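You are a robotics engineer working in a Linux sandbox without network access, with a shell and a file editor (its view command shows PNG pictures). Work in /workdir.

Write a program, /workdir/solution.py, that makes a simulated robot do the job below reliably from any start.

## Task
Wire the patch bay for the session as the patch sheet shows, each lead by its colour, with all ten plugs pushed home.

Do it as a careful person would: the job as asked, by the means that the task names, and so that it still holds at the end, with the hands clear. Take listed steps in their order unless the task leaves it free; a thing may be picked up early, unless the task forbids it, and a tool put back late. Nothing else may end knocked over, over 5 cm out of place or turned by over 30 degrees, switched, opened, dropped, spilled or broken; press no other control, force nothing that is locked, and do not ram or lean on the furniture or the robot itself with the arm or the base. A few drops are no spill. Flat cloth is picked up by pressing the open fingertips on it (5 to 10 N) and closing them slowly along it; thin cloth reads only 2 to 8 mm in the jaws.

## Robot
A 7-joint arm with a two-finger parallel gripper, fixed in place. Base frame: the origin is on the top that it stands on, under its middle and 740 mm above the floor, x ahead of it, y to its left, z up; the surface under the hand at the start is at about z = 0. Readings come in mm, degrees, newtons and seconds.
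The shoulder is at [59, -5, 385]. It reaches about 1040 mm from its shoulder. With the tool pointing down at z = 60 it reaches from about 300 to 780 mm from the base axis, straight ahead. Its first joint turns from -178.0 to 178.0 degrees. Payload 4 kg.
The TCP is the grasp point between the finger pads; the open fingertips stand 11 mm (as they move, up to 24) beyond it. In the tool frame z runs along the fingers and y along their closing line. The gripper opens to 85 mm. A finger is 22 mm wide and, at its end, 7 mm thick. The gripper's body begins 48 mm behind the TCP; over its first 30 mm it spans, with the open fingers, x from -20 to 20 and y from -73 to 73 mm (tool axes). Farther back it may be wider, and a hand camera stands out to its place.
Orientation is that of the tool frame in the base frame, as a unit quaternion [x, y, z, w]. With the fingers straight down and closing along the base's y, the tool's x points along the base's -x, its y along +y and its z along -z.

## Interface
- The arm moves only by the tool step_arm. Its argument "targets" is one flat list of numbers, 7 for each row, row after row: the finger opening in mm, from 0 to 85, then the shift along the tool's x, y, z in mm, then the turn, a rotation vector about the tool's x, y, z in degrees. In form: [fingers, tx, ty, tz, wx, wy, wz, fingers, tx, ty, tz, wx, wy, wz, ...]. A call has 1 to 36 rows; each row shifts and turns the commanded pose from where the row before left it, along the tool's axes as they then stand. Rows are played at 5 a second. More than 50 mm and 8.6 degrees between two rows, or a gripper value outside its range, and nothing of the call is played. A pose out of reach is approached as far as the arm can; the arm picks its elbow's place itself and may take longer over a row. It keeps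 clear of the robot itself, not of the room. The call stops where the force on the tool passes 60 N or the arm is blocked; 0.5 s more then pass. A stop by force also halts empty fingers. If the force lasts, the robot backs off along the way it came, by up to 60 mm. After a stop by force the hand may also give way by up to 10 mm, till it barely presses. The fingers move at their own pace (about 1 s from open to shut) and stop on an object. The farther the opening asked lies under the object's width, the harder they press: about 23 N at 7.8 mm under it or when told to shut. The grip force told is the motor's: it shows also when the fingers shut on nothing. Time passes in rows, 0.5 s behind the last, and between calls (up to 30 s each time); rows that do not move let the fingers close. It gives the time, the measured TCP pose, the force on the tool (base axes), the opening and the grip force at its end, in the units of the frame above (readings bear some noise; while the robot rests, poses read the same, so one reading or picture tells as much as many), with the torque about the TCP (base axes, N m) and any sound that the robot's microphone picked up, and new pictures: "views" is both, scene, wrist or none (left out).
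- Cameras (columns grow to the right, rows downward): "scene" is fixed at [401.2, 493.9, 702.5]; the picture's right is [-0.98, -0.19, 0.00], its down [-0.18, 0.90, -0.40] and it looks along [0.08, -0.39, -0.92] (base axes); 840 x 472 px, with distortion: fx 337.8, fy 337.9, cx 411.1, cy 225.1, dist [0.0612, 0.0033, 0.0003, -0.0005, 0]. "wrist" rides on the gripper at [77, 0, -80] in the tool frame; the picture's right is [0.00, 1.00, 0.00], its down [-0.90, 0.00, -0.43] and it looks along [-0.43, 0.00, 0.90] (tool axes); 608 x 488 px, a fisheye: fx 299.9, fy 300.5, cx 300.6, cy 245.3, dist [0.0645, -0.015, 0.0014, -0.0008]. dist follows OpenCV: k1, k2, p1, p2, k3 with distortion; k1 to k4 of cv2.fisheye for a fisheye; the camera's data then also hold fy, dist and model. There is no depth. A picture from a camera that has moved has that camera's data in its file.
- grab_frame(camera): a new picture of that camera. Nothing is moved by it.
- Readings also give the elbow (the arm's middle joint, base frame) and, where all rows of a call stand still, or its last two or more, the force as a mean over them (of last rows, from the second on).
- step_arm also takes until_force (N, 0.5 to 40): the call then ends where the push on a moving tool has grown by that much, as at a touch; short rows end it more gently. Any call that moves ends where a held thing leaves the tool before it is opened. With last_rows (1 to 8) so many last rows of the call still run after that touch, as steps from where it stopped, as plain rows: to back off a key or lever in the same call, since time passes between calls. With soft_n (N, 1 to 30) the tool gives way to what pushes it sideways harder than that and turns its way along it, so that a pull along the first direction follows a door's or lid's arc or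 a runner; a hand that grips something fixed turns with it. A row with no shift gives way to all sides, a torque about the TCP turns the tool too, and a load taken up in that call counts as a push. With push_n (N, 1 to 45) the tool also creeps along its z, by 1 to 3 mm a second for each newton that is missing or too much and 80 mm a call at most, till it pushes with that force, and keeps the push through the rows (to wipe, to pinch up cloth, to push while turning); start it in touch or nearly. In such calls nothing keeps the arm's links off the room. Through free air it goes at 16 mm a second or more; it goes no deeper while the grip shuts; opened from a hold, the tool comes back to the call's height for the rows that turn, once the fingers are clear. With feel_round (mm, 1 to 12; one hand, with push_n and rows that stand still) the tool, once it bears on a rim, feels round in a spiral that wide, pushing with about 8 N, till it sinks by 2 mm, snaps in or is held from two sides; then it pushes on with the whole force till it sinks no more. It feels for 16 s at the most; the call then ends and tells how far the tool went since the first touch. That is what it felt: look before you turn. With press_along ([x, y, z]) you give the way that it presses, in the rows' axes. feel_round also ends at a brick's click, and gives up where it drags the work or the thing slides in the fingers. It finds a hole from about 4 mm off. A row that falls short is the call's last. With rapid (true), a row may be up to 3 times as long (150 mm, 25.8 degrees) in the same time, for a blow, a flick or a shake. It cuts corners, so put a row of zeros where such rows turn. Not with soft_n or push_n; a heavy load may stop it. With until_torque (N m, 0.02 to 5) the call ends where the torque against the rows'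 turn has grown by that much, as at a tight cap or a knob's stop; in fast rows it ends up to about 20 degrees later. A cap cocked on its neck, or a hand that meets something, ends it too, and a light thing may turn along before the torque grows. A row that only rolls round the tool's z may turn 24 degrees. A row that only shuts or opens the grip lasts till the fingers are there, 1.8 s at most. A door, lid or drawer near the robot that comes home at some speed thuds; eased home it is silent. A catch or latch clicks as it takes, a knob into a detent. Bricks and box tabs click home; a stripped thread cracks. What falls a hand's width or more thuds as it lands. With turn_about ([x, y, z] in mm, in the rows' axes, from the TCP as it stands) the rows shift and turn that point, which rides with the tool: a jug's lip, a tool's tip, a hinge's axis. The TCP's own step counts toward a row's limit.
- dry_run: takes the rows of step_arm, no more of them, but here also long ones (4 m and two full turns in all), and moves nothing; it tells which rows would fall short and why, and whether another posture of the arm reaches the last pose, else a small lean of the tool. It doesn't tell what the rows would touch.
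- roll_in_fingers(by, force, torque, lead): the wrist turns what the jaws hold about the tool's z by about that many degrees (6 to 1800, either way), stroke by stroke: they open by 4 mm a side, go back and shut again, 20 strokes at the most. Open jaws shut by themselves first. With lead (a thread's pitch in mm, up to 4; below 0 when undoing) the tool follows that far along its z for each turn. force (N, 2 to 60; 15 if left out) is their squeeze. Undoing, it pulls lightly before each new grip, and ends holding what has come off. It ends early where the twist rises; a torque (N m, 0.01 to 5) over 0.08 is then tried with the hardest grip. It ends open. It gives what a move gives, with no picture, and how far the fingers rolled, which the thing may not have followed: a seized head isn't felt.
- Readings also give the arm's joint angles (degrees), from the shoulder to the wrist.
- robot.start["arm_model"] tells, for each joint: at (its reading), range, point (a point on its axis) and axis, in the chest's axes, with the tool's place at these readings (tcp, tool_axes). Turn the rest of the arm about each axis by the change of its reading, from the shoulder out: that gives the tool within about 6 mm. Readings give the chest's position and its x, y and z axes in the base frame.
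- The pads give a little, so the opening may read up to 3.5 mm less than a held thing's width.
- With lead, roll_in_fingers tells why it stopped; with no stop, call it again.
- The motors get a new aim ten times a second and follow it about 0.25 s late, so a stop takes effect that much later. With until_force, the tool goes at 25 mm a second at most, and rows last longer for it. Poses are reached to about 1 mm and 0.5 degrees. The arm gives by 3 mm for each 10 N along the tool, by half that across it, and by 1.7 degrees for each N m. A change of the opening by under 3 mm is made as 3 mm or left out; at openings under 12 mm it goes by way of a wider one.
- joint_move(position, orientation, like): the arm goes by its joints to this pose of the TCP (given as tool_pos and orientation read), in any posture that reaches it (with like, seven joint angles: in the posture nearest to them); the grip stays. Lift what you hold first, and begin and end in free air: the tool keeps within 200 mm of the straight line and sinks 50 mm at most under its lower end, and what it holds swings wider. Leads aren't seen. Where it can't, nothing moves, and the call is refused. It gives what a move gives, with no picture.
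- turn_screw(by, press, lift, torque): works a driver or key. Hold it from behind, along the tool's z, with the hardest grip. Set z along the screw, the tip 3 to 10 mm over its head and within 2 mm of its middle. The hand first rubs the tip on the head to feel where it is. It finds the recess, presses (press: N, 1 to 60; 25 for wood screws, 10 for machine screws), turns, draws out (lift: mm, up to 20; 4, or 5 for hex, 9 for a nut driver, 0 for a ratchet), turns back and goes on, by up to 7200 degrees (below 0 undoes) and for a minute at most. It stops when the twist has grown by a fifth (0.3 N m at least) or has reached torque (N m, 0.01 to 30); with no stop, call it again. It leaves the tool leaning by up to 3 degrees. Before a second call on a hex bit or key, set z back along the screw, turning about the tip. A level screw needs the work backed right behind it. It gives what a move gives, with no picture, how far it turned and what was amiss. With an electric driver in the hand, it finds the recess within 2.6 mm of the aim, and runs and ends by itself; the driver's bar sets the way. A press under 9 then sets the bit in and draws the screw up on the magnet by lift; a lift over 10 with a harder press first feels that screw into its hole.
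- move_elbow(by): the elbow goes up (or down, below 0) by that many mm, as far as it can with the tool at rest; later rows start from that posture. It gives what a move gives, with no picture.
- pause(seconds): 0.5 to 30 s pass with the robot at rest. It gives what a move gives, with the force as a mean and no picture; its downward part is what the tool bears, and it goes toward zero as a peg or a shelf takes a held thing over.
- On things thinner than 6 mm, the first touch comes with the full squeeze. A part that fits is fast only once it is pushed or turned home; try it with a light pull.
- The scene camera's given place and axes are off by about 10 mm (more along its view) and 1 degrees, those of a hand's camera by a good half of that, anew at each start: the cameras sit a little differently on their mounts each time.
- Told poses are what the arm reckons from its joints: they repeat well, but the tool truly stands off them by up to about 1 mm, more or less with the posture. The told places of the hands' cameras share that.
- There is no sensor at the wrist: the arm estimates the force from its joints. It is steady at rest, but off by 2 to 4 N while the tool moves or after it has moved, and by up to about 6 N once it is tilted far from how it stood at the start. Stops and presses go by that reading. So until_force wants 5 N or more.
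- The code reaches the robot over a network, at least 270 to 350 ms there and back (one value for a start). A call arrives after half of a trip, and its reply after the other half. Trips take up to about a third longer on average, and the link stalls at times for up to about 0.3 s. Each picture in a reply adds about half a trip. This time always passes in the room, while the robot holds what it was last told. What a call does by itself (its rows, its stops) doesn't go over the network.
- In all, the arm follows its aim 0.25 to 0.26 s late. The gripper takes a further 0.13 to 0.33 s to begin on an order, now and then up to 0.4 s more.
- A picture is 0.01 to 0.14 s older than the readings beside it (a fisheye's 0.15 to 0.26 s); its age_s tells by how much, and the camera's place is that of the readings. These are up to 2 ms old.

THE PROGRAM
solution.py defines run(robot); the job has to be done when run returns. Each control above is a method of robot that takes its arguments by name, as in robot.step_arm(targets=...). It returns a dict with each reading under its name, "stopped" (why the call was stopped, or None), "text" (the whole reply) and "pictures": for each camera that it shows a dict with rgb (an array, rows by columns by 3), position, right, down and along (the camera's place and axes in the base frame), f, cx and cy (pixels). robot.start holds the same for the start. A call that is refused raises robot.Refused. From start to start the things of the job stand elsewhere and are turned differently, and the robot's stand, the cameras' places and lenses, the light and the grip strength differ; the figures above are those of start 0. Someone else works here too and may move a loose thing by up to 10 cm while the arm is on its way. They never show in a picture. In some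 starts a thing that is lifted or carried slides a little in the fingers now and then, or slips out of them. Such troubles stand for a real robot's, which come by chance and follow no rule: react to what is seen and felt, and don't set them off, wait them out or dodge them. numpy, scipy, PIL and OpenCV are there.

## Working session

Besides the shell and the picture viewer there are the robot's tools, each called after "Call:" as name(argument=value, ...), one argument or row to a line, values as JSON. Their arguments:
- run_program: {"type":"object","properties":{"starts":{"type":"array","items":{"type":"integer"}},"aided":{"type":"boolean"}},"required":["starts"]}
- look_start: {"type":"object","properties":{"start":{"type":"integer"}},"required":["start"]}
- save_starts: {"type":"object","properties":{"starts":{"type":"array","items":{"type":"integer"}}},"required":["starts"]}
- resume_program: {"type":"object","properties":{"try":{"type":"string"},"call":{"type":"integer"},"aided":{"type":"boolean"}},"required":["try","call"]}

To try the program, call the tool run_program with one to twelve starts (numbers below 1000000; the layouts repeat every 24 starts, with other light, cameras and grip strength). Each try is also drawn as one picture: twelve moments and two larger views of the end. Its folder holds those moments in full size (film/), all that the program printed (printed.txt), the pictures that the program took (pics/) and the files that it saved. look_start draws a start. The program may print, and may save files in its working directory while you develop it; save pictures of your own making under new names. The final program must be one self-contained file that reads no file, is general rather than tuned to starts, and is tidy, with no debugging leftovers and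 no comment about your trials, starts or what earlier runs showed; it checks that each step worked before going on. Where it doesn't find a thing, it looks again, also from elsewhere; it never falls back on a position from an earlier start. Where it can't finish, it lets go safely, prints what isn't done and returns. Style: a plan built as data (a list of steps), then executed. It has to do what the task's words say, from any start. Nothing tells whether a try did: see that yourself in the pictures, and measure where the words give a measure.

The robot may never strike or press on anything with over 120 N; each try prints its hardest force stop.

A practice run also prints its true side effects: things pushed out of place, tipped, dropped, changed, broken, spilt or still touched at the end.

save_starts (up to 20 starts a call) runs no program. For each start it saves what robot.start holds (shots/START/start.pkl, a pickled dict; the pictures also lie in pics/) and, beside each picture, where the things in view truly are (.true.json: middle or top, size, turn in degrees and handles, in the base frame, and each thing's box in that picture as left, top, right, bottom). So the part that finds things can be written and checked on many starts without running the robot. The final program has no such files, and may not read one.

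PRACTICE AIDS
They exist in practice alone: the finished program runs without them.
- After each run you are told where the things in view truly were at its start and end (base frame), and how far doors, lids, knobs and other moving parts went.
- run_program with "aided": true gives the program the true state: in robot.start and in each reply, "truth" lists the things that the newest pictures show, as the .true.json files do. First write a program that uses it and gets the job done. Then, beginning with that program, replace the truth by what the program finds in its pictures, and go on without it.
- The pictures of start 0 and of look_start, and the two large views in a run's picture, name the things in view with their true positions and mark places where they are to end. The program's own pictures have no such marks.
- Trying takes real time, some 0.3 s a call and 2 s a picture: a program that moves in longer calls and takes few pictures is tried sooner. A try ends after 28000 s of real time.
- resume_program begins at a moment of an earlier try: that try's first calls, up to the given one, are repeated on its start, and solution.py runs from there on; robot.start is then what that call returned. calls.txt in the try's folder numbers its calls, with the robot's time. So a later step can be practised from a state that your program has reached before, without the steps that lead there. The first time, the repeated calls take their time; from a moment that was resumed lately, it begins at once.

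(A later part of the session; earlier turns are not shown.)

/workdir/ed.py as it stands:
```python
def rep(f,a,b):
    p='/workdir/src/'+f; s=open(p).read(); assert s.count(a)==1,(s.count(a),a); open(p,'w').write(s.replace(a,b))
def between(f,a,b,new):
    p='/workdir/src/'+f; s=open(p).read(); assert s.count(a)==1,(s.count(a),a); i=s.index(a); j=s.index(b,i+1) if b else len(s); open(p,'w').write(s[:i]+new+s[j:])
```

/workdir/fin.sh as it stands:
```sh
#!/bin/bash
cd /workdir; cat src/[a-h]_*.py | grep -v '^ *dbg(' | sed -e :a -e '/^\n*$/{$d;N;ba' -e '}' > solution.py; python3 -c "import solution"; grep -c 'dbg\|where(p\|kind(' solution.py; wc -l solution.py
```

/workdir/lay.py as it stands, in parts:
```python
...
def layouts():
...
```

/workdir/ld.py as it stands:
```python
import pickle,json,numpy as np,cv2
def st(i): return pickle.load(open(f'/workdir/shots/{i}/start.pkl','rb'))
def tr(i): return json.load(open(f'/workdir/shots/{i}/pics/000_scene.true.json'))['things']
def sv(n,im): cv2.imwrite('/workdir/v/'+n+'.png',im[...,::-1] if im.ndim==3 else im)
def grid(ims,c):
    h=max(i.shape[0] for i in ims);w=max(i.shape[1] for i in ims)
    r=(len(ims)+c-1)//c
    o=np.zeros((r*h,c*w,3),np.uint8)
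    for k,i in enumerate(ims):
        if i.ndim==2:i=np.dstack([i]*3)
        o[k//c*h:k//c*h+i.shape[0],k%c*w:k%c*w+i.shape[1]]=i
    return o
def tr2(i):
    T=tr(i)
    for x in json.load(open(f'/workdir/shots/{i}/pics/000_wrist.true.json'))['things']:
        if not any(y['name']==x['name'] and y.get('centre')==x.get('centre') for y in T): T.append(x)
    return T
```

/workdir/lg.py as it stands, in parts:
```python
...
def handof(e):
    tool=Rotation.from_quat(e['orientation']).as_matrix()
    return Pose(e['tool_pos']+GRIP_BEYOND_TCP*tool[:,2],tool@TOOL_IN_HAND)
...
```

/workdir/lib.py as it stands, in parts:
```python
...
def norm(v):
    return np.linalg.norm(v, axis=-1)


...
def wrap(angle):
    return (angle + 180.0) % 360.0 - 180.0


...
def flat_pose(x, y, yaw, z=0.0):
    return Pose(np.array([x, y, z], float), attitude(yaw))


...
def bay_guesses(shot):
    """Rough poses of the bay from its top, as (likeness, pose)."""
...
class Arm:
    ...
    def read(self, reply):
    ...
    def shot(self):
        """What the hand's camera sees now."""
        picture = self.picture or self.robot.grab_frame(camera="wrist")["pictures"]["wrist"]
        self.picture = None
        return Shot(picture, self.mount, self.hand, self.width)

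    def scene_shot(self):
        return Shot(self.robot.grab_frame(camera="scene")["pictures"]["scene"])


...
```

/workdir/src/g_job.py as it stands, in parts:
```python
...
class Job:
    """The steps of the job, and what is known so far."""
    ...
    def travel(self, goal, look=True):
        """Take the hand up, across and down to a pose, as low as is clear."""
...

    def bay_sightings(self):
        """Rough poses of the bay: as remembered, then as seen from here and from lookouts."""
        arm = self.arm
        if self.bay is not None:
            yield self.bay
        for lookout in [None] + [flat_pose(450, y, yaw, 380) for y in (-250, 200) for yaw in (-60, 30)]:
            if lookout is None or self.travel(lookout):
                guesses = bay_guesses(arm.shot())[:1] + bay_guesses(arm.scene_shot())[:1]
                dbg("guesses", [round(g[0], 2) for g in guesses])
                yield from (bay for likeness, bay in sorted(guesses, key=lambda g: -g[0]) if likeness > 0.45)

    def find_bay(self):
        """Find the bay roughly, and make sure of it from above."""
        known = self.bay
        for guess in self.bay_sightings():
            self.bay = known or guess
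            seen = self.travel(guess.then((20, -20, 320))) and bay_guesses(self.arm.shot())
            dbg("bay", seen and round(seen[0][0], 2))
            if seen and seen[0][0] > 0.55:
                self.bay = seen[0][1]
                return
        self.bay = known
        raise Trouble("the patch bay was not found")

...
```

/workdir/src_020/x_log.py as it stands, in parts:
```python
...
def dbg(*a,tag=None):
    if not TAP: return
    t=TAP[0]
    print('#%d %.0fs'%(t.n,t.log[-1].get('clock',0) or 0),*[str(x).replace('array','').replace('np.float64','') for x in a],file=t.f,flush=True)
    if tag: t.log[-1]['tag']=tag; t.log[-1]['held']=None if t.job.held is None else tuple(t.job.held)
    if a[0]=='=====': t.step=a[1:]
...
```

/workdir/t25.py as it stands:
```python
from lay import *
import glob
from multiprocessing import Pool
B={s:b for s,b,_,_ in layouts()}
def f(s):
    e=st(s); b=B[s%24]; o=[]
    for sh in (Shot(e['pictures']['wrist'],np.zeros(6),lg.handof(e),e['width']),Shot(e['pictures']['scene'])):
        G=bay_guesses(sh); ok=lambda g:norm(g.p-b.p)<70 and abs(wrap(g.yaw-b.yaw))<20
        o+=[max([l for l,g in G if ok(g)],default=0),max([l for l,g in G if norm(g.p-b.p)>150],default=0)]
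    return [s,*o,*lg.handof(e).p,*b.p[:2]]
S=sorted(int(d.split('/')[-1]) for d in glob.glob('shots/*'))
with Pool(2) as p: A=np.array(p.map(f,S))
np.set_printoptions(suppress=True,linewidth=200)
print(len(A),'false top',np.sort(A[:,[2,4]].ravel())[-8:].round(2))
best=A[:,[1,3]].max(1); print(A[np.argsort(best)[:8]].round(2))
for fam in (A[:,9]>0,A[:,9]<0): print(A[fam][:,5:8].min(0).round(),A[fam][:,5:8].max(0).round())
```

```bash
cd /workdir && cat src/a_head.py src/b_shot.py
```

```text
"""Wire a patch bay as its patch sheet shows.

The hand camera is calibrated on the bay's sockets, and the wiring is read from the
sheet's diagram. Then each plug is found, gripped by its barrel, and twisted into its
socket till it snaps home. Lengths are in mm, angles in degrees, forces in newtons.
"""
import contextlib
import functools
import itertools
from collections import namedtuple

import cv2
import numpy as np
from scipy.optimize import least_squares
from scipy.spatial.transform import Rotation

X, Y, Z = np.eye(3)

# The bay's frame: origin under the middle of its face, x into it, y to the left, z up.
BAY_DEPTH, BAY_LENGTH, BAY_HEIGHT = 120.0, 380.0, 92.0
SOCKET_STEP = 56.0
SOCKETS = {(row, i): np.array([0.0, first - SOCKET_STEP * i, height])
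           for row, first, height in (("out", 154.0, 71.0), ("in", 126.0, 32.0))
           for i in range(6)}
RING_RADII = (3.7, 9.7)
STRIP_EDGES, STRIP_HEIGHT = (1.6, 36.7), 93.3

# The sheet's frame is like the bay's. Its diagram has a dot for each socket.
SHEET_DOTS = {(row, i): np.array([back, first - 60.9 * i, height])
              for row, back, first, height in (("out", 45.2, 167.0, 210.9), ("in", 24.5, 136.6, 174.9))
              for i in range(6)}
DOT_TINTS = {"red": (0.1, -0.9, -0.9), "yellow": (0.25, 0.05, -0.9), "blue": (-1.0, -0.6, 0.05),
             "green": (-0.9, -0.15, -0.7), "white": (0.2, 0.2, 0.2), None: (-1.0, -1.0, -1.0)}

# A plug along its axis, from the middle of its barrel.
BOOT_END, BARREL_END, PIN_END = -31.0, 19.0, 49.0
BARREL_RADIUS, PIN_RADIUS, CABLE_RADIUS = 7.0, 3.2, 2.5
PIN_LENGTH = PIN_END - BARREL_END
COLOURS = ("red", "yellow", "blue", "green", "white")
HUES = {"red": (0.86, 0.13), "yellow": (0.11, -0.8),    # log(R / G), log(B / G)
        "blue": (-0.52, 0.72), "green": (-0.77, -0.33)}

# The hand's frame: origin where a plug's axis lies between the pads, x away from the
# camera (where a held plug points), y along the closing line, z towards the wrist.
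GRIP_BEYOND_TCP = 17.4
FINGERTIP = 7.0                              # beyond the origin
TOOL_IN_HAND = np.diag([-1.0, 1.0, -1.0])
SHOULDER = np.array([60.0, 0.0, 385.0])
UPPER_ARM, FOREARM, HAND_LENGTH = 420.8, 314.3, 327.0
WRIST_REACH = (275.0, 726.0)
OPEN, SHUT = 26.0, 0.0
TRAVEL_HEIGHT, HOVER, SKIM = 125.0, 105.0, 25.0
TOUCH = 9.0                                  # a felt move ends at this force
TWIST = 6.0
PUSH_AHEAD = 15.0                            # aiming so far ahead of a plug pushes with about 16 N
GIVE = np.array([0.0, 0.04, -0.21])          # what offsets the arm's give, for each newton of push
GIVE_TURN = np.array([0.0, -0.09, -0.02])


class Trouble(Exception):
    """A step did not work out."""


class Snag(Trouble):
    """A lead holds the hand back."""


# ---------------------------------------------------------------- geometry

class Pose(namedtuple("Pose", "p R")):
    """A frame: its origin and, as columns, its axes."""

    def out(self, points):
        return np.asarray(points, float) @ self.R.T + self.p

    def into(self, points):
        return (np.asarray(points, float) - self.p) @ self.R

    def then(self, shift=(0, 0, 0), R=np.eye(3)):
        return Pose(self.out(shift), self.R @ R)

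    def inverse(self):
        return Pose(-self.p @ self.R, self.R.T)

    def seen_from(self, frame):
        return frame.inverse().then(*self)

    def at_height(self, z):
        return Pose(np.array([self.p[0], self.p[1], z]), self.R)

    @property
    def yaw(self):
        return bearing(self.R[:, 0])


def norm(v):
    return np.linalg.norm(v, axis=-1)


def unit(v):
    return v / np.maximum(norm(v), 1e-9)[..., None]


def bearing(v):
    return float(np.degrees(np.arctan2(v[1], v[0])))


def wrap(angle):
    return (angle + 180.0) % 360.0 - 180.0


def turn(vector):
    return Rotation.from_rotvec(vector, degrees=True).as_matrix()


def turn_of(R):
    return Rotation.from_matrix(R).as_rotvec(degrees=True)


def attitude(yaw=0.0, pitch=0.0, roll=0.0):
    """Axes turned by yaw, then rolled about their x, then leant back by pitch."""
    return Rotation.from_euler("ZXY", [yaw, roll, -pitch], degrees=True).as_matrix()


def flat_pose(x, y, yaw, z=0.0):
    return Pose(np.array([x, y, z], float), attitude(yaw))


def lean(up):
    """The least turn that takes z to up."""
    axis = np.cross(Z, up)
    return turn(unit(axis) * np.degrees(np.arctan2(norm(axis), up[2])))


class Box(namedtuple("Box", "pose low high")):
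    def distance(self, points):
        q = self.pose.into(points)
        beyond = np.maximum(np.asarray(self.low) - q, q - np.asarray(self.high))
        return norm(np.maximum(beyond, 0)) + np.minimum(beyond.max(-1), 0)


def bay_box(bay):
    return Box(bay, (0, -BAY_LENGTH / 2, 0), (BAY_DEPTH, BAY_LENGTH / 2, BAY_HEIGHT))


def plug_box(plug, margin=0.0):
    r = BARREL_RADIUS + margin
    return Box(plug, (BOOT_END - margin, -r, -r), (BARREL_END + margin, r, r))


def seat(bay, socket, depth=PIN_LENGTH):
    """The pose of a plug whose tip is that deep in a socket."""
    return bay.then(SOCKETS[socket] + (depth - PIN_END) * X)


def sheet_boxes(sheet):
    """The leaning sheet and its stand, as steps."""
    return [Box(sheet, (-82 + 19 * k, -214, 0), (125, 214, 34 * (k + 1))) for k in range(8)]


BASE = flat_pose(0, 0, 0)
WELL_HELD = flat_pose(5, 0, 0)    # a plug in the hand
ROBOT_BOXES = [Box(BASE, (-80, -120, 62), (124, 238, 104)),    # mounting plate
               Box(BASE, (-98, -60, 0), (98, 60, 70)),         # pedestal
               Box(BASE, (-70, -98, 0), (70, 98, 70)),
               Box(BASE, (10, -50, 100), (110, 50, 440)),      # the arm's column
               Box(BASE, (-80, 145, 100), (0, 225, 1000))]     # mast


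@functools.lru_cache(None)
def hand_balls(opening):
    """Centres (hand frame) and radii of balls that fill the hand."""
    h = opening / 2
    tip = -FINGERTIP + 13.4 * (max(opening - 8, 0) / 77) ** 2.2
    quarter = [(10, h + 1, tip + 1, 1), (10, h + 6, tip + 1, 1), (6, h + 7, tip + 15, 6),
               (6, h + 9, tip + 30, 7), (7, h + 17, tip + 42, 7), (7, h + 25, tip + 51, 8),
               (12, h + 7, tip + 45, 8), (4, h / 2 + 41, tip / 2 + 68, 10), (5, 57, 85, 10),
               (0, 22, 85, 20)]
    balls = [(sx * x, sy * y, z, r) for x, y, z, r in quarter for sx in (-1, 1) for sy in (-1, 1)]
    balls += [(0, 0, 45, 12), (0, 0, 122, 41), (0, 0, 180, 48), (0, 0, 250, 48), (0, 0, 327, 55),
              (-84, 0, 110, 24), (45, 12, 100, 20), (45, -12, 100, 20),
              (-60, 28, 155, 26), (-60, -28, 155, 26)]
    balls = np.array(balls, float)
    return balls[:, :3], balls[:, 3]


# ---------------------------------------------------------------- pictures

class Shot:
    """A picture with its camera. mount is the camera's shift and turn on its mount."""

    def __init__(self, picture, mount=np.zeros(6), hand=None, opening=OPEN):
        self.rgb = np.asarray(picture["rgb"], np.float32)
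        u, _, v = np.linalg.svd(np.array([picture[k] for k in ("right", "down", "along")]).T)
        self.told = Pose(np.array(picture["position"], float), u @ v)
        self.focal = np.array([picture["f"], picture.get("fy", picture["f"])])
        self.centre = np.array([picture["cx"], picture["cy"]])
        self.dist = np.r_[picture.get("dist", []), np.zeros(5)]
        self.fisheye = picture.get("model") == "fisheye"
        self.hand, self.opening = hand, opening
        self.remount(mount)

    def remount(self, mount):
        self.camera = self.told.then(mount[:3], turn(mount[3:]))

    def project(self, points):
        q = self.camera.into(points)
        k = self.dist
        if self.fisheye:
            r = np.maximum(norm(q[..., :2]), 1e-9)
            t = np.minimum(np.arctan2(r, q[..., 2]), 1.6)
            xy = q[..., :2] * (t * np.polyval([*k[3::-1], 1], t * t) / r)[..., None]
        else:
            a, b = np.moveaxis(np.clip(q[..., :2] / np.maximum(q[..., 2:], 1e-3), -4, 4), -1, 0)
            r2 = a * a + b * b
            gain = np.polyval([k[4], k[1], k[0], 1], r2)
            xy = np.stack([a * gain + 2 * k[2] * a * b + k[3] * (r2 + 2 * a * a),
                           b * gain + 2 * k[3] * a * b + k[2] * (r2 + 2 * b * b)], -1)
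        return xy * self.focal + self.centre

    def sample(self, points, image=None):
        """The picture's values (or those of an image like it) at points in space."""
        image = self.rgb if image is None else image
        pixels = self.project(points).astype(np.float32)
        values = cv2.remap(image, pixels.reshape(-1, pixels.shape[-2], 2), None, cv2.INTER_LINEAR)
        return values.reshape(pixels.shape[:-1] + image.shape[2:])

    def clear_view(self, boxes=()):
        """1 where neither the lens's rim nor the hand nor one of the boxes fills the picture."""
        rows, columns = self.rgb.shape[:2]
        mask = np.full((rows, columns), not self.fisheye, np.float32)
        if self.fisheye:
            cv2.circle(mask, tuple(self.centre.astype(int)), int(1.09 * self.focal[0]), 1, -1)
        if self.hand is not None:
            h = self.opening / 2
            parts = [((-12, h - 0.5, -8), (12, h + 8, 32)), ((-13, h, 2), (13, h + 14, 32)),
                     ((-15, h, 24), (15, h + 19, 60)), ((-15, h, 35), (15, h + 34, 60)),
                     ((-15, h, 50), (15, h + 48, 80)), ((-20, -65, 64), (20, 65, 90))]
            flipped = self.hand.then(R=attitude(180))
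            boxes = [*boxes, *(Box(side, *part) for part in parts for side in (self.hand, flipped))]
        for box in boxes:
            lattice = np.stack(np.meshgrid(*np.linspace(box.low, box.high, 6).T), -1)
            pixels = self.project(box.pose.out(lattice.reshape(-1, 3)))
            cv2.fillConvexPoly(mask, cv2.convexHull(np.round(pixels).astype(np.int32)), 0)
        return mask


def plane(pose, xs, ys):
    """Points on a frame's xy plane: one row for each y, one column for each x."""
    x, y = np.meshgrid(xs, ys)
    return pose.out(np.stack([x, y, np.zeros_like(x)], -1))


def span(half, step):
    return np.arange(-half, half + step / 2, step, dtype=float)


def blur(image, sigma):
    return cv2.GaussianBlur(np.asarray(image, np.float32), (0, 0), sigma)


def ramp(value, low, high):
    return np.clip((value - low) / (high - low), 0, 1).astype(np.float32)


def correlation(a, b):
    return float(unit(a - a.mean()) @ unit(b - b.mean()))


def match(image, template):
    """Correlation of an odd-sized template, centred on each pixel of the image."""
    grain = np.indices(image.shape).sum(0) % 2 * 4    # keeps plain areas from scoring
    score = cv2.matchTemplate((image + grain).astype(np.float32), template.astype(np.float32),
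                              cv2.TM_CCOEFF_NORMED)
    return np.pad(score, [(n // 2, n // 2) for n in template.shape])


def peaks(score, least, apart):
    """Rows and columns of the local maxima over least, the best first."""
    top = cv2.dilate(score, np.ones((2 * apart + 1,) * 2, np.uint8))
    found = np.argwhere((score == top) & (score > least))
    return found[np.argsort(-score[tuple(found.T)])]


def summit(three):
    """Where the parabola through three values peaks, from the middle one."""
    a, b, c = three
    return float(np.clip(0.5 * (a - c) / min(a - 2 * b + c, -1e-9), -1, 1))


def robust_fit(cost, start, scale):
    """Least squares, in which misfits far over scale count for little."""
    def shifted(v):
        return cost(start + v - 1)

    plain = least_squares(shifted, np.ones(len(start))).x
    return start + least_squares(shifted, plain, loss="soft_l1", f_scale=scale).x - 1


# ---------------------------------------------------------------- finding the bay

def bay_top_shade(x, y):
    """Brightness of the bay's top: a white strip in front, a title on the dark rest."""
    return np.where(x < 36, 1.0, np.where((abs(x - 76) < 11) & (abs(y) < 79), 0.55, 0.0))


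def bay_likeness(shot, bay):
    """How well a picture agrees with a dark box at this pose on a lighter table."""
    lid = bay.then((BAY_DEPTH / 2, 0, BAY_HEIGHT))
    points = plane(lid, span(100, 5), span(230, 5))
    eye, q = bay.into(shot.camera.p), bay.into(points)
    box = bay_box(bay)
    with np.errstate(divide="ignore", invalid="ignore"):
        hits = (np.array([box.low, box.high])[:, None, None] - eye) / (q - eye)
    on_box = hits.min(0).max(-1) < hits.max(0).min(-1)
    on_top = box.distance(points) < 0.1
    model = np.where(on_top, bay_top_shade(q[..., 0], q[..., 1]), np.where(on_box, -0.2, 0.75))
    rgb = shot.sample(points)
    seen = rgb.sum(-1) > 3
    dark = seen & on_top & (abs(q[..., 0] - 78) < 30) & (abs(q[..., 1]) < 150)
    if seen.mean() < 0.7 or dark.sum() < 300:
        return 0.0
    rgb = np.log(blur(rgb, 1) + 10)
    grey, blueness, model = rgb.mean(-1), rgb[..., 2] - rgb[..., 0], blur(model, 1)
    return np.mean([correlation(model[seen], grey[seen]), correlation(model[dark], grey[dark]),
                    correlation(on_box[seen], blueness[seen])])


def bay_guesses(shot):
    """Rough poses of the bay from its top, as (likeness, pose)."""
    step = 6.0
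    points = plane(flat_pose(450, 0, 0, BAY_HEIGHT), span(660, step), span(840, step))
    grey = np.log(shot.sample(points, blur(shot.rgb.mean(-1), 1)) + 10)
    guesses = []
    for yaw in range(0, 360, 4):
        q = flat_pose(0, 0, yaw).into(plane(BASE, span(204, step), span(204, step)))
        inside = ((abs(q[..., 0]) < BAY_DEPTH / 2) & (abs(q[..., 1]) < BAY_LENGTH / 2)) * 1.0
        shade = bay_top_shade(q[..., 0] + BAY_DEPTH / 2, q[..., 1])
        weight = inside / inside.sum()
        shade -= (shade * weight).sum()
        spread = cv2.filter2D(grey * grey, -1, weight) - cv2.filter2D(grey, -1, weight) ** 2
        score = cv2.filter2D(grey, -1, shade * weight) / np.sqrt(
            (spread + 0.01) * (shade * shade * weight).sum(), dtype=np.float32)
        for r, c in peaks(score, 0.45, 4)[:10]:
            guesses.append(flat_pose(*points[r, c, :2], yaw).then((-BAY_DEPTH / 2, 0, 0)))
    return sorted(((bay_likeness(shot, g), g) for g in guesses), key=lambda g: -g[0])


def bay_by_strip(shot, bay):
    """The bay's pose, set right by the white strip on its top; None if that is away."""
    step = 0.5
    xs, grey, seen = span(70, step), np.log(shot.rgb.mean(-1) + 10), shot.clear_view()
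    best, found = 0.5, None
    for yaw in span(7, 0.2):
        turned = bay.then(R=attitude(yaw))
        points = plane(turned.at_height(STRIP_HEIGHT), xs, span(180, 4))
        slope = blur(np.gradient(shot.sample(points, grey), axis=1), 2) * 6
        weight = cv2.erode(shot.sample(points, seen), np.ones((3, 15), np.uint8))
        profile = (slope * weight).sum(0) / np.maximum(weight.sum(0), 15)
        shifts = span(25, step)
        front, back = (np.interp(shifts + edge, xs, profile) for edge in STRIP_EDGES)
        score = front - 0.5 * back
        if score.max() > best:
            best, found = score.max(), turned.then((shifts[score.argmax()], 0, 0))
    if found is None:
        return None
    ys, shifts = span(320, 2), span(120, 2)
    points = plane(found.at_height(STRIP_HEIGHT), np.add.outer(STRIP_EDGES, (-3, 3)).ravel(), ys)
    is_strip = ramp(shot.sample(points, grey) @ (-1, 1, 1, -1), 0.3, 1.0) - 0.5
    is_strip *= shot.sample(points, seen).min(1)
    score = (abs(ys - shifts[:, None]) < BAY_LENGTH / 2 - 2) @ is_strip
    moved = score.max() > score[len(shifts) // 2] + 4
    return found.then(shifts[np.argmax(score - 0.01 * abs(shifts))] * Y) if moved else found


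def face_plane(bay, middle, half_width, half_height, step):
    face = bay.then(middle, np.array([Y, Z, X]).T)
    return plane(face, span(half_width, step), span(half_height, step))


def ring_template(half, step):
    radius = norm(plane(BASE, span(half, step), span(half, step)))
    return blur((radius > RING_RADII[0]) & (radius < RING_RADII[1]), 0.8 / step)


def find_hole(shot, bay, socket):
    """How far a socket's hole is from its place on the face; None if it doesn't show."""
    points = face_plane(bay, SOCKETS[socket], 18, 12, 0.25)
    score = match(shot.sample(points, shot.rgb.mean(-1)), ring_template(7.5, 0.25))
    found = peaks(score, 0.7, 20)
    return bay.into(points[tuple(found[0])]) - SOCKETS[socket] if len(found) else None


def find_rings(shot, bay):
    """The bright rings of empty sockets, as points on the plane of the bay's face."""
    step = 0.5
    points = face_plane(bay, BAY_HEIGHT / 2 * Z, 260, 100, step)
    score = match(shot.sample(points, shot.rgb.mean(-1)), ring_template(11.5, step))
    seen = cv2.blur(shot.sample(points, shot.clear_view()), (33, 33)) > 0.95
    return np.array([points[r, c] + step * (summit(score[r, c - 1:c + 2]) * bay.R[:, 1]
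                                            + summit(score[r - 1:r + 2, c]) * Z)
                     for r, c in peaks(score, 0.72, 20) if seen[r, c]]).reshape(-1, 3)


def name_rings(rings, bay, free):
    """Match rings with the whole pattern of free sockets, where the bay is known roughly."""
    found = bay.into(rings)[:, 1:] @ [1, 1j]
    model = np.array([SOCKETS[s][1:] for s in free]) @ [1, 1j]
    matches = set()
    for a, b in itertools.combinations(found, 2):
        for m, n in itertools.permutations(model, 2):
            gain = (b - a) / (n - m)
            if abs(gain - 1) < 0.25 and abs(a - m) < 120:
                miss = abs((a + gain * (model - m))[:, None] - found)
                matches.add(tuple((s, int(row.argmin())) for s, row in zip(free, miss)
                                  if row.min() < 9))
    best = max(matches, key=len, default=())
    if any(len(other) == len(best) and not set(other) & set(best) for other in matches):
        return {}
    return {s: rings[i] for s, i in best}


def near_rings(rings, bay, free, within):
    """Match rings with the free sockets that are expected right there."""
    named = {}
    for s in free:
        miss = norm(rings - bay.out(SOCKETS[s]))
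        if len(rings) and miss.min() < within:
            named[s] = rings[miss.argmin()]
    return named


def sighting(shot, named):
    """Named rings as (shot, their places on the bay, their pixels)."""
    return shot, np.array([SOCKETS[s] for s in named]), shot.project(list(named.values()))


def fit_bay(sightings, bay, mount):
    """Fit the bay's pose and the camera's mount: both, and the typical misfit in pixels."""
    def moved(v):
        return bay.then((*v[:2], 0), attitude(v[2]))

    def misfit(v):
        for shot, _, _ in sightings:
            shot.remount(v[3:])
        return np.concatenate([(shot.project(moved(v).out(places)) - pixels).ravel()
                               for shot, places, pixels in sightings])

    def cost(v):
        return np.r_[misfit(v), 0.01 * v[:3], 0.02 * v[3:6], 0.2 * v[6:]]

    v = robust_fit(cost, np.r_[0, 0, 0, mount], 0.6)
    return moved(v), v[3:], float(np.percentile(abs(misfit(v)), 80))
```

```bash
cd /workdir && cat lay.py | head -40; python3 -c "
from lay import *
for s,b,sh,_ in layouts(): 
    e=st(s); print(s,b.p[:2].round(),round(b.yaw), sh.p[:2].round() if hasattr(sh,'p') else '', lg.handof(e).p.round())
"; python3 t25.py
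```

```text
import pickle,os,lg
from lib import *
from ld import *
def layouts():
    if not os.path.exists('v/lay.pkl'):
        R=[]
        for s in range(24):
            T=tr2(s); P_=st(s)['pictures']
            b=[x for x in T if x['name']=='patch bay']
            bay=lg.truebay(T) if b else max(bay_guesses(Shot(P_['scene']))[:1]+bay_guesses(Shot(P_['wrist']))[:1],key=lambda g:g[0])[1]
            t=[x for x in T if x['name']=='patch sheet']; sheet=flat_pose(*t[0]['centre'][:2],t[0]['yaw']+90).then((-26,0,0)) if t else bay.then((300,0,0))
            R.append((tuple(bay),tuple(sheet),[(c,tuple(P)) for c,P in lg.trueplugs(T)]))
        pickle.dump(R,open('v/lay.pkl','wb'))
    for s,(bay,sheet,plugs) in enumerate(pickle.load(open('v/lay.pkl','rb'))):
        ly={}
        for c,P in plugs: ly.setdefault(c,[]).append(Pose(*P).at_height(7))
        yield s,Pose(*bay),Pose(*sheet),ly
0 [545. 226.] -98 [504. -71.] [440. 155. 322.]
1 [ 505. -223.] -128 [ 320. -459.] [468. 276. 370.]
2 [534. 214.] -99 [643. -50.] [547.  68. 322.]
3 [537. 184.] -104 [551. -85.] [ 478. -133.  362.]
4 [ 553. -204.] -136 [ 337. -413.] [414. 145. 356.]
5 [ 559. -187.] -144 [ 316. -363.] [478. 258. 355.]
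6 [ 554. -184.] -122 [ 332. -381.] [ 433. -327.  371.]
7 [ 583. -187.] -128 [ 435. -462.] [ 399. -370.  279.]
8 [ 553. -210.] -136 [ 337. -419.] [508. 194. 337.]
9 [537. 216.] -90 [537. -84.] [355. 298. 353.]
10 [ 477. -208.] -136 [ 264. -347.] [ 324. -436.  278.]
11 [ 559. -191.] -141 [ 325. -380.] [542. -44. 316.]
12 [531. 242.] -97 [495. -56.] [449. 306. 287.]
13 [ 583. -174.] -136 [ 327. -267.] [ 349. -299.  365.]
14 [ 535. -198.] -136 [ 345. -371.] [ 284. -410.  364.]
15 [ 507. -227.] -132 [ 306. -450.] [ 435. -326.  367.]
16 [ 544. -183.] -140 [ 314. -376.] [525. 141. 348.]
17 [ 581. -176.] -142 [ 345. -361.] [435. 123. 300.]
18 [521. 189.] -78 [ 583. -105.] [473. 172. 324.]
19 [ 496. -261.] -140 [ 266. -454.] [480.  33. 369.]
20 [ 519. -242.] -138 [ 296. -443.] [535. -95. 264.]
21 [ 495. -277.] -134 [ 286. -493.] [533. -71. 313.]
22 [523. 195.] -93 [ 507. -105.] [369. 274. 346.]
23 [ 579. -177.] -133 [ 374. -397.] [ 534. -103.  349.]
44 false top [0.57 0.57 0.57 0.59 0.6  0.64 0.64 0.65]
[[  72.     -0.06    0.34    0.51    0.43  285.9   401.9   280.6   545.35  226.42]
 [   5.      0.62    0.31    0.      0.42  478.2   258.5   355.4   558.54 -186.73]
 [  12.      0.64    0.31    0.66    0.48  448.8   306.4   286.7   531.31  241.55]
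 [  53.      0.65    0.23    0.67    0.42  537.97   59.77  284.5   558.54 -186.73]
 [  21.      0.53    0.34    0.69    0.31  532.9   -71.2   313.1   494.68 -276.84]
 [   9.      0.63    0.37    0.69    0.48  354.67  297.63  353.4   537.    216.  ]
 [ 114.      0.      0.42    0.72    0.52  189.8   418.83  366.7   520.53  188.69]
 [  18.      0.72    0.41    0.73    0.37  473.    172.4   323.9   520.53  188.69]]
[ 155. -146.  271.] [547. 465. 369.]
[ 283. -436.  264.] [542. 276. 371.]
```

```bash
cd /workdir && python3 - <<'E'
from ed import *
between('g_job.py','    def bay_sightings(self):','    def find_bay(self):','''    def bay_sightings(self):
        """Rough poses of the bay: as remembered, then as seen from here and from high before the robot."""
        arm = self.arm
        if self.bay is not None:
            yield self.bay
        lookouts = [flat_pose(x, 0, yaw, 400) for x, yaw in ((400, 0), (480, -50), (480, 50), (560, 0))]
        for lookout, least in zip([None] + lookouts, np.linspace(0.7, 0.5, 5)):
            if lookout is None or self.travel(lookout):
                guesses = bay_guesses(arm.shot())[:1] + bay_guesses(arm.scene_shot())[:1]
                dbg("guesses", [round(g[0], 2) for g in guesses])
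                yield from (bay for like, bay in sorted(guesses, key=lambda g: -g[0]) if like > least)

''')
rep('g_job.py','seen[0][0] > 0.55','seen[0][0] > 0.58')
E
grep -n "def bay_sightings" -A 30 src/g_job.py
cat > src/x5.py <<'E'

def _probe(robot):
    job=Job(robot); arm=job.arm
    job.find_bay(); b=job.bay; dbg('FOUND',b.p.round(),round(b.yaw))
    job.bay=None
    for x,yaw in ((400, 0), (480, -50), (480, 50), (560, 0)):
        ok=job.travel(flat_pose(x,0,yaw,400)); o=[]
        for sh in (arm.shot(),arm.scene_shot()):
            G=bay_guesses(sh); good=lambda g:norm(g.p-b.p)<70 and abs(wrap(g.yaw-b.yaw))<20
            o+=[max([l for l,g in G if good(g)],default=0),max([l for l,g in G if norm(g.p-b.p)>150],default=0)]
        print(x,yaw,ok,np.round(o,2))
    print(open('dbg.txt').read())
_run=_probe
E
cat src/x_log.py src/x5.py > /tmp/dev.py; ./mk.sh /tmp/dev.py
```

```text
92:    def bay_sightings(self):
93-        """Rough poses of the bay: as remembered, then as seen from here and from high before the robot."""
94-        arm = self.arm
95-        if self.bay is not None:
96-            yield self.bay
97-        lookouts = [flat_pose(x, 0, yaw, 400) for x, yaw in ((400, 0), (480, -50), (480, 50), (560, 0))]
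98-        for lookout, least in zip([None] + lookouts, np.linspace(0.7, 0.5, 5)):
99-            if lookout is None or self.travel(lookout):
100-                guesses = bay_guesses(arm.shot())[:1] + bay_guesses(arm.scene_shot())[:1]
101-                dbg("guesses", [round(g[0], 2) for g in guesses])
102-                yield from (bay for like, bay in sorted(guesses, key=lambda g: -g[0]) if like > least)
103-
104-    def find_bay(self):
105-        """Find the bay roughly, and make sure of it from above."""
106-        known = self.bay
107-        for guess in self.bay_sightings():
108-            self.bay = known or guess
109-            seen = self.travel(guess.then((20, -20, 320))) and bay_guesses(self.arm.shot())
110-            dbg("bay", seen and round(seen[0][0], 2))
111-            if seen and seen[0][0] > 0.58:
112-                self.bay = seen[0][1]
113-                return
114-        self.bay = known
115-        raise Trouble("the patch bay was not found")
116-
117-    def calibrate(self):
118-        """Fit the bay's pose and the camera's mount to the sockets, seen from several sides."""
119-        arm, free, sightings = self.arm, self.free_sockets(), []
120-        bay, mount = self.bay, arm.mount
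121-        for view in ((-80, 0, 170, 0, 25), (-100, 70, 130, -50, 15), (-60, -14, 112, 0, 0),
122-                     (-100, -100, 130, 50, 15), (-120, -30, 150, 0, 30), (-110, 30, 140, -30, 20),
```

Call:
run_program(
  starts=[42,72,114,53,21,10,3,13],
  aided=true,
)

```text
start 42: the program ran to its end; ended at 69 s after 18 calls; force stops 0; side effects: none; picture: runs/022_start42/film.png
truly, at the start (base frame, mm): red patch lead middle [807.0, 397.0, 3.0]; red plug middle [809.0, 272.0, 7.0], turned 171.0 degrees; red plug middle [767.0, 279.0, 7.0], turned 170.0 degrees; yellow patch lead middle [293.0, 368.0, 3.0]; yellow plug middle [312.0, 244.0, 7.0], turned 179.0 degrees; yellow plug middle [269.0, 244.0, 8.0], turned 179.0 degrees; blue patch lead middle [195.0, 347.0, 3.0]; blue plug middle [215.0, 224.0, 7.0], turned 179.0 degrees; blue plug middle [173.0, 225.0, 7.0], turned 179.0 degrees; green patch lead middle [770.0, 187.0, 3.0]; green plug middle [842.0, 85.0, 7.0], turned -154.0 degrees; white patch lead middle [248.0, 163.0, 3.0]; white plug middle [194.0, 51.0, 7.0], turned 144.0 degrees; white plug middle [159.0, 76.0, 7.0], turned 144.0 degrees
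truly, at the end (base frame, mm): red patch lead middle [807.0, 397.0, 3.0]; red plug middle [809.0, 272.0, 7.0], turned 171.0 degrees; red plug middle [767.0, 279.0, 7.0], turned 170.0 degrees; yellow patch lead middle [293.0, 368.0, 3.0]; yellow plug middle [312.0, 244.0, 7.0], turned 179.0 degrees; yellow plug middle [269.0, 244.0, 8.0], turned 179.0 degrees; blue patch lead middle [195.0, 347.0, 3.0]; blue plug middle [215.0, 224.0, 7.0], turned 179.0 degrees; blue plug middle [173.0, 225.0, 7.0], turned 179.0 degrees; green patch lead middle [770.0, 187.0, 3.0]; green plug middle [842.0, 85.0, 7.0], turned -154.0 degrees; green plug middle [804.0, 67.0, 7.0], turned -154.0 degrees; white patch lead middle [248.0, 163.0, 3.0]; white plug middle [194.0, 51.0, 7.0], turned 144.0 degrees; white plug middle [159.0, 76.0, 7.0], turned 144.0 degrees; patch sheet middle [519.0, -86.0, 133.0], turned -179.0 degrees
400 0 True [0.61 0.36 0.74 0.63]
480 -50 True [0.76 0.39 0.74 0.63]
480 50 True [0.73 0.35 0.74 0.63]
560 0 True [0.77 0.37 0.74 0.63]
#1 0s guesses [(0.46), (0.46)]
#4 14s guesses [(0.58), (0.74)]
#6 26s bay 0.78
#6 26s FOUND [524. 185.   0.] -80

start 72: the program ran to its end; ended at 69 s after 18 calls; force stops 0; side effects: none; picture: runs/022_start72/film.png
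truly, at the start (base frame, mm): red patch lead middle [849.0, 168.0, 3.0]; red plug middle [812.0, 49.0, 7.0], turned 153.0 degrees; yellow patch lead middle [255.0, 387.0, 3.0]; yellow plug middle [304.0, 272.0, 7.0], turned -166.0 degrees; yellow plug middle [263.0, 262.0, 7.0], turned -166.0 degrees; blue patch lead middle [209.0, 173.0, 3.0]; blue plug middle [179.0, 52.0, 7.0], turned 156.0 degrees; blue plug middle [141.0, 69.0, 7.0], turned 156.0 degrees; green patch lead middle [892.0, 296.0, 4.0]; green plug middle [906.0, 172.0, 7.0], turned 177.0 degrees; green plug middle [867.0, 174.0, 8.0], turned 178.0 degrees; white patch lead middle [83.0, 395.0, 3.0]; white plug middle [127.0, 279.0, 7.0], turned -169.0 degrees; white plug middle [86.0, 271.0, 7.0], turned -169.0 degrees; patch bay middle [537.0, 167.0, 46.0], turned 172.0 degrees
truly, at the end (base frame, mm): red patch lead middle [849.0, 168.0, 3.0]; red plug middle [812.0, 49.0, 7.0], turned 153.0 degrees; red plug middle [775.0, 68.0, 7.0], turned 153.0 degrees; yellow patch lead middle [255.0, 387.0, 3.0]; yellow plug middle [304.0, 272.0, 7.0], turned -166.0 degrees; yellow plug middle [263.0, 262.0, 7.0], turned -166.0 degrees; blue patch lead middle [209.0, 173.0, 3.0]; blue plug middle [179.0, 52.0, 7.0], turned 156.0 degrees; blue plug middle [141.0, 69.0, 7.0], turned 156.0 degrees; green patch lead middle [892.0, 296.0, 4.0]; green plug middle [906.0, 172.0, 7.0], turned 177.0 degrees; green plug middle [867.0, 174.0, 8.0], turned 178.0 degrees; white patch lead middle [83.0, 395.0, 3.0]; white plug middle [127.0, 279.0, 7.0], turned -169.0 degrees; white plug middle [86.0, 271.0, 7.0], turned -169.0 degrees; patch sheet middle [467.0, -75.0, 133.0], turned 168.0 degrees
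400 0 True [0.56 0.35 0.76 0.53]
480 -50 True [0.51 0.44 0.76 0.53]
480 50 True [0.63 0.36 0.76 0.53]
560 0 True [0.75 0.36 0.76 0.53]
#1 0s guesses [(0.34), (0.51)]
#4 14s guesses [(0.56), (0.76)]
#6 26s bay 0.77
#6 26s FOUND [556. 227.   0.] -100

start 114: the program ran to its end; ended at 48 s after 14 calls; force stops 0; side effects: none; picture: runs/022_start114/film.png
truly, at the start (base frame, mm): red patch lead middle [807.0, 397.0, 3.0]; red plug middle [809.0, 272.0, 7.0], turned 171.0 degrees; red plug middle [767.0, 279.0, 7.0], turned 170.0 degrees; yellow patch lead middle [293.0, 368.0, 3.0]; yellow plug middle [312.0, 244.0, 7.0], turned 179.0 degrees; yellow plug middle [269.0, 244.0, 8.0], turned 179.0 degrees; blue patch lead middle [195.0, 347.0, 3.0]; blue plug middle [215.0, 224.0, 7.0], turned 179.0 degrees; blue plug middle [173.0, 225.0, 7.0], turned 179.0 degrees; green patch lead middle [770.0, 187.0, 3.0]; green plug middle [842.0, 85.0, 7.0], turned -154.0 degrees; green plug middle [804.0, 67.0, 7.0], turned -154.0 degrees; white patch lead middle [248.0, 163.0, 3.0]; white plug middle [194.0, 51.0, 7.0], turned 144.0 degrees; white plug middle [159.0, 76.0, 7.0], turned 144.0 degrees
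truly, at the end (base frame, mm): red patch lead middle [807.0, 397.0, 3.0]; red plug middle [809.0, 272.0, 7.0], turned 171.0 degrees; red plug middle [767.0, 279.0, 7.0], turned 170.0 degrees; yellow patch lead middle [293.0, 368.0, 3.0]; yellow plug middle [312.0, 244.0, 7.0], turned 179.0 degrees; yellow plug middle [269.0, 244.0, 8.0], turned 179.0 degrees; blue patch lead middle [195.0, 347.0, 3.0]; blue plug middle [215.0, 224.0, 7.0], turned 179.0 degrees; blue plug middle [173.0, 225.0, 7.0], turned 179.0 degrees; green patch lead middle [770.0, 187.0, 3.0]; green plug middle [842.0, 85.0, 7.0], turned -154.0 degrees; green plug middle [804.0, 67.0, 7.0], turned -154.0 degrees; white patch lead middle [248.0, 163.0, 3.0]; white plug middle [194.0, 51.0, 7.0], turned 144.0 degrees; white plug middle [159.0, 76.0, 7.0], turned 144.0 degrees; patch sheet middle [519.0, -86.0, 133.0], turned -179.0 degrees
400 0 True [0.65 0.36 0.72 0.52]
480 -50 True [0.72 0.47 0.72 0.52]
480 50 True [0.76 0.34 0.72 0.52]
560 0 True [0.84 0.35 0.72 0.52]
#1 0s guesses [(0.42), (0.72)]
#2 6s bay 0.73
#2 6s FOUND [530. 191.   0.] -80

start 53: the program ran to its end; ended at 65 s after 16 calls; force stops 0; side effects: none; picture: runs/022_start53/film.png
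truly, at the start (base frame, mm): red patch lead middle [761.0, -349.0, 5.0]; yellow patch lead middle [512.0, 84.0, 4.0]; yellow plug middle [426.0, -8.0, 7.0], turned 127.0 degrees; yellow plug middle [402.0, 26.0, 7.0], turned 127.0 degrees; blue patch lead middle [381.0, 24.0, 3.0]; blue plug middle [300.0, -72.0, 7.0], turned 130.0 degrees; blue plug middle [273.0, -40.0, 7.0], turned 130.0 degrees; green patch lead middle [763.0, -384.0, 5.0]; green plug middle [767.0, -508.0, 7.0], turned 169.0 degrees; green plug middle [725.0, -505.0, 7.0], turned 172.0 degrees; white patch lead middle [259.0, 179.0, 3.0]; white plug middle [223.0, 60.0, 7.0], turned 154.0 degrees; white plug middle [185.0, 78.0, 7.0], turned 154.0 degrees; patch bay middle [524.0, -229.0, 46.0], turned 128.0 degrees
truly, at the end (base frame, mm): red patch lead middle [761.0, -349.0, 5.0]; red plug middle [681.0, -446.0, 7.0], turned 134.0 degrees; yellow patch lead middle [512.0, 84.0, 4.0]; yellow plug middle [426.0, -8.0, 7.0], turned 127.0 degrees; yellow plug middle [402.0, 26.0, 7.0], turned 127.0 degrees; blue patch lead middle [381.0, 24.0, 3.0]; blue plug middle [300.0, -72.0, 7.0], turned 130.0 degrees; blue plug middle [273.0, -40.0, 7.0], turned 130.0 degrees; green patch lead middle [763.0, -384.0, 5.0]; green plug middle [767.0, -508.0, 7.0], turned 169.0 degrees; green plug middle [725.0, -505.0, 7.0], turned 172.0 degrees; white patch lead middle [259.0, 179.0, 3.0]; white plug middle [223.0, 60.0, 7.0], turned 154.0 degrees; white plug middle [185.0, 78.0, 7.0], turned 154.0 degrees; patch bay middle [524.0, -229.0, 46.0], turned 128.0 degrees
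400 0 True [0.69 0.42 0.73 0.41]
480 -50 True [0.6  0.4  0.73 0.41]
480 50 True [0.72 0.41 0.73 0.41]
560 0 True [0.72 0.32 0.73 0.41]
#1 0s guesses [(0.65), (0.68)]
#4 15s guesses [(0.68), (0.73)]
#5 24s bay 0.71
#5 24s FOUND [ 559. -193.    0.] -144

start 21: the program ran to its end; ended at 55 s after 15 calls; force stops 0; side effects: none; picture: runs/022_start21/film.png
truly, at the start (base frame, mm): red patch lead middle [785.0, -243.0, 3.0]; red plug middle [755.0, -364.0, 7.0], turned 156.0 degrees; red plug middle [716.0, -348.0, 7.0], turned 156.0 degrees; yellow patch lead middle [537.0, -20.0, 3.0]; yellow plug middle [455.0, -115.0, 7.0], turned 129.0 degrees; yellow plug middle [428.0, -82.0, 7.0], turned 129.0 degrees; blue patch lead middle [407.0, -23.0, 3.0]; blue plug middle [322.0, -115.0, 7.0], turned 128.0 degrees; blue plug middle [296.0, -82.0, 7.0], turned 128.0 degrees; green patch lead middle [806.0, -407.0, 3.0]; green plug middle [772.0, -528.0, 7.0], turned 154.0 degrees; green plug middle [734.0, -509.0, 7.0], turned 154.0 degrees; white patch lead middle [231.0, 81.0, 3.0]; white plug middle [226.0, -44.0, 7.0], turned 168.0 degrees; white plug middle [184.0, -35.0, 7.0], turned 168.0 degrees; patch bay middle [453.0, -320.0, 46.0], turned 136.0 degrees
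truly, at the end (base frame, mm): red patch lead middle [785.0, -243.0, 3.0]; red plug middle [755.0, -364.0, 7.0], turned 156.0 degrees; red plug middle [716.0, -348.0, 7.0], turned 156.0 degrees; yellow patch lead middle [537.0, -20.0, 3.0]; yellow plug middle [455.0, -115.0, 7.0], turned 129.0 degrees; yellow plug middle [428.0, -82.0, 7.0], turned 129.0 degrees; blue patch lead middle [407.0, -23.0, 3.0]; blue plug middle [322.0, -115.0, 7.0], turned 128.0 degrees; blue plug middle [296.0, -82.0, 7.0], turned 128.0 degrees; green patch lead middle [806.0, -407.0, 3.0]; green plug middle [772.0, -528.0, 7.0], turned 154.0 degrees; green plug middle [734.0, -509.0, 7.0], turned 154.0 degrees; white patch lead middle [231.0, 81.0, 3.0]; white plug middle [226.0, -44.0, 7.0], turned 168.0 degrees; white plug middle [184.0, -35.0, 7.0], turned 168.0 degrees
400 0 True [0.71 0.37 0.69 0.31]
480 -50 True [0.54 0.37 0.69 0.36]
480 50 True [0.   0.35 0.69 0.36]
560 0 True [0.64 0.35 0.69 0.31]
#1 0s guesses [(0.53), (0.69)]
#3 4s guesses [(0.71), (0.69)]
#4 14s bay 0.77
#4 14s FOUND [ 487. -282.    0.] -136

start 10: the program ran to its end; ended at 54 s after 13 calls; force stops 0; side effects: none; picture: runs/022_start10/film.png
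truly, at the start (base frame, mm): red patch lead middle [692.0, -313.0, 3.0]; red plug middle [636.0, -425.0, 7.0], turned 144.0 degrees; yellow patch lead middle [395.0, 13.0, 5.0]; yellow plug middle [305.0, -74.0, 9.0], turned -40.0 degrees; yellow plug middle [285.0, -25.0, 7.0], turned -80.0 degrees; blue patch lead middle [276.0, 56.0, 3.0]; blue plug middle [206.0, -44.0, 7.0], turned 133.0 degrees; blue plug middle [171.0, -18.0, 7.0], turned 133.0 degrees; green patch lead middle [730.0, -476.0, 3.0]; green plug middle [660.0, -579.0, 7.0], turned 136.0 degrees; green plug middle [630.0, -550.0, 7.0], turned 136.0 degrees; white patch lead middle [235.0, 249.0, 3.0]; white plug middle [200.0, 129.0, 7.0], turned 154.0 degrees; white plug middle [162.0, 147.0, 7.0], turned 154.0 degrees; patch sheet middle [247.0, -366.0, 133.0], turned 138.0 degrees; patch bay middle [434.0, -250.0, 46.0], turned 134.0 degrees
truly, at the end (base frame, mm): red patch lead middle [692.0, -313.0, 3.0]; red plug middle [636.0, -425.0, 7.0], turned 144.0 degrees; yellow patch lead middle [395.0, 13.0, 5.0]; yellow plug middle [305.0, -74.0, 9.0], turned -40.0 degrees; yellow plug middle [285.0, -25.0, 7.0], turned -80.0 degrees; blue patch lead middle [276.0, 56.0, 3.0]; blue plug middle [206.0, -44.0, 7.0], turned 133.0 degrees; blue plug middle [171.0, -18.0, 7.0], turned 133.0 degrees; green patch lead middle [730.0, -476.0, 3.0]; green plug middle [660.0, -579.0, 7.0], turned 136.0 degrees; green plug middle [630.0, -550.0, 7.0], turned 136.0 degrees; white patch lead middle [235.0, 249.0, 3.0]; white plug middle [200.0, 129.0, 7.0], turned 154.0 degrees; white plug middle [162.0, 147.0, 7.0], turned 154.0 degrees
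400 0 True [0.76 0.49 0.72 0.56]
480 -50 True [0.55 0.46 0.72 0.57]
480 50 True [0.   0.42 0.72 0.57]
560 0 True [0.41 0.25 0.72 0.57]
#1 0s guesses [(0.73), (0.72)]
#2 9s bay 0.8
#2 9s FOUND [ 475. -210.    0.] -136

start 3: the program ran to its end; ended at 54 s after 15 calls; force stops 0; side effects: none; picture: runs/022_start3/film.png
truly, at the start (base frame, mm): red patch lead middle [785.0, 278.0, 3.0]; red plug middle [806.0, 155.0, 7.0], turned -180.0 degrees; red plug middle [764.0, 155.0, 7.0], turned -180.0 degrees; yellow patch lead middle [270.0, 268.0, 3.0]; yellow plug middle [294.0, 145.0, 7.0], turned -179.0 degrees; yellow plug middle [252.0, 144.0, 7.0], turned -179.0 degrees; blue patch lead middle [147.0, 191.0, 3.0]; blue plug middle [175.0, 69.0, 7.0], turned -177.0 degrees; blue plug middle [133.0, 67.0, 7.0], turned -177.0 degrees; green patch lead middle [890.0, 216.0, 3.0]; green plug middle [911.0, 93.0, 7.0], turned -180.0 degrees; green plug middle [869.0, 93.0, 7.0], turned -180.0 degrees; white patch lead middle [86.0, 378.0, 3.0]; white plug middle [112.0, 257.0, 7.0], turned -179.0 degrees; white plug middle [72.0, 254.0, 7.0], turned -177.0 degrees; patch sheet middle [552.0, -111.0, 133.0], turned -177.0 degrees
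truly, at the end (base frame, mm): red patch lead middle [785.0, 278.0, 3.0]; red plug middle [806.0, 155.0, 7.0], turned -180.0 degrees; red plug middle [764.0, 155.0, 7.0], turned -180.0 degrees; yellow patch lead middle [270.0, 268.0, 3.0]; yellow plug middle [294.0, 145.0, 7.0], turned -179.0 degrees; yellow plug middle [252.0, 144.0, 7.0], turned -179.0 degrees; blue patch lead middle [147.0, 191.0, 3.0]; blue plug middle [175.0, 69.0, 7.0], turned -177.0 degrees; blue plug middle [133.0, 67.0, 7.0], turned -177.0 degrees; green patch lead middle [890.0, 216.0, 3.0]; green plug middle [911.0, 93.0, 7.0], turned -180.0 degrees; green plug middle [869.0, 93.0, 7.0], turned -180.0 degrees; white patch lead middle [86.0, 378.0, 3.0]; white plug middle [112.0, 257.0, 7.0], turned -179.0 degrees; white plug middle [72.0, 254.0, 7.0], turned -177.0 degrees; patch sheet middle [552.0, -111.0, 133.0], turned -177.0 degrees
400 0 True [0.51 0.33 0.77 0.64]
480 -50 True [0.63 0.43 0.77 0.64]
480 50 True [0.49 0.33 0.77 0.64]
560 0 True [0.75 0.38 0.77 0.64]
#1 0s guesses [(0.75), (0.77)]
#3 11s bay 0.81
#3 11s FOUND [537. 190.   0.] -104

start 13: the program ran to its end; ended at 54 s after 13 calls; force stops 0; side effects: none; picture: runs/022_start13/film.png
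truly, at the start (base frame, mm): red patch lead middle [698.0, -372.0, 3.0]; red plug middle [640.0, -477.0, 7.0], turned 151.0 degrees; red plug middle [604.0, -456.0, 7.0], turned 151.0 degrees; yellow patch lead middle [443.0, 79.0, 3.0]; yellow plug middle [383.0, -31.0, 7.0], turned 142.0 degrees; yellow plug middle [350.0, -5.0, 7.0], turned 142.0 degrees; blue patch lead middle [422.0, 159.0, 3.0]; blue plug middle [355.0, 54.0, 7.0], turned 138.0 degrees; blue plug middle [324.0, 82.0, 7.0], turned 138.0 degrees; green patch lead middle [842.0, -440.0, 3.0]; green plug middle [760.0, -534.0, 7.0], turned 129.0 degrees; green plug middle [733.0, -501.0, 7.0], turned 129.0 degrees; white patch lead middle [269.0, 135.0, 3.0]; white plug middle [195.0, 35.0, 7.0], turned 134.0 degrees; white plug middle [166.0, 65.0, 7.0], turned 134.0 degrees; patch sheet middle [312.0, -288.0, 133.0], turned 144.0 degrees
truly, at the end (base frame, mm): red patch lead middle [698.0, -372.0, 3.0]; red plug middle [640.0, -477.0, 7.0], turned 151.0 degrees; red plug middle [604.0, -456.0, 7.0], turned 151.0 degrees; yellow patch lead middle [443.0, 79.0, 3.0]; yellow plug middle [383.0, -31.0, 7.0], turned 142.0 degrees; yellow plug middle [350.0, -5.0, 7.0], turned 142.0 degrees; blue patch lead middle [422.0, 159.0, 3.0]; blue plug middle [355.0, 54.0, 7.0], turned 138.0 degrees; blue plug middle [324.0, 82.0, 7.0], turned 138.0 degrees; green patch lead middle [842.0, -440.0, 3.0]; green plug middle [760.0, -534.0, 7.0], turned 129.0 degrees; green plug middle [733.0, -501.0, 7.0], turned 129.0 degrees; white patch lead middle [269.0, 135.0, 3.0]; white plug middle [195.0, 35.0, 7.0], turned 134.0 degrees; white plug middle [166.0, 65.0, 7.0], turned 134.0 degrees; patch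 bay middle [547.0, -220.0, 46.0], turned 133.0 degrees
400 0 True [0.7  0.31 0.71 0.53]
480 -50 True [0.41 0.41 0.72 0.53]
480 50 True [0.74 0.42 0.71 0.53]
560 0 True [0.76 0.58 0.71 0.53]
#1 0s guesses [(0.77), (0.72)]
#2 10s bay 0.81
#2 10s FOUND [ 598. -183.    0.] -140
```

```bash
cd /workdir && cp -r src src_023 && ./fin.sh && cp solution.py final_023.py && awk 'length>110' solution.py
```

```text
0
1522 solution.py
```

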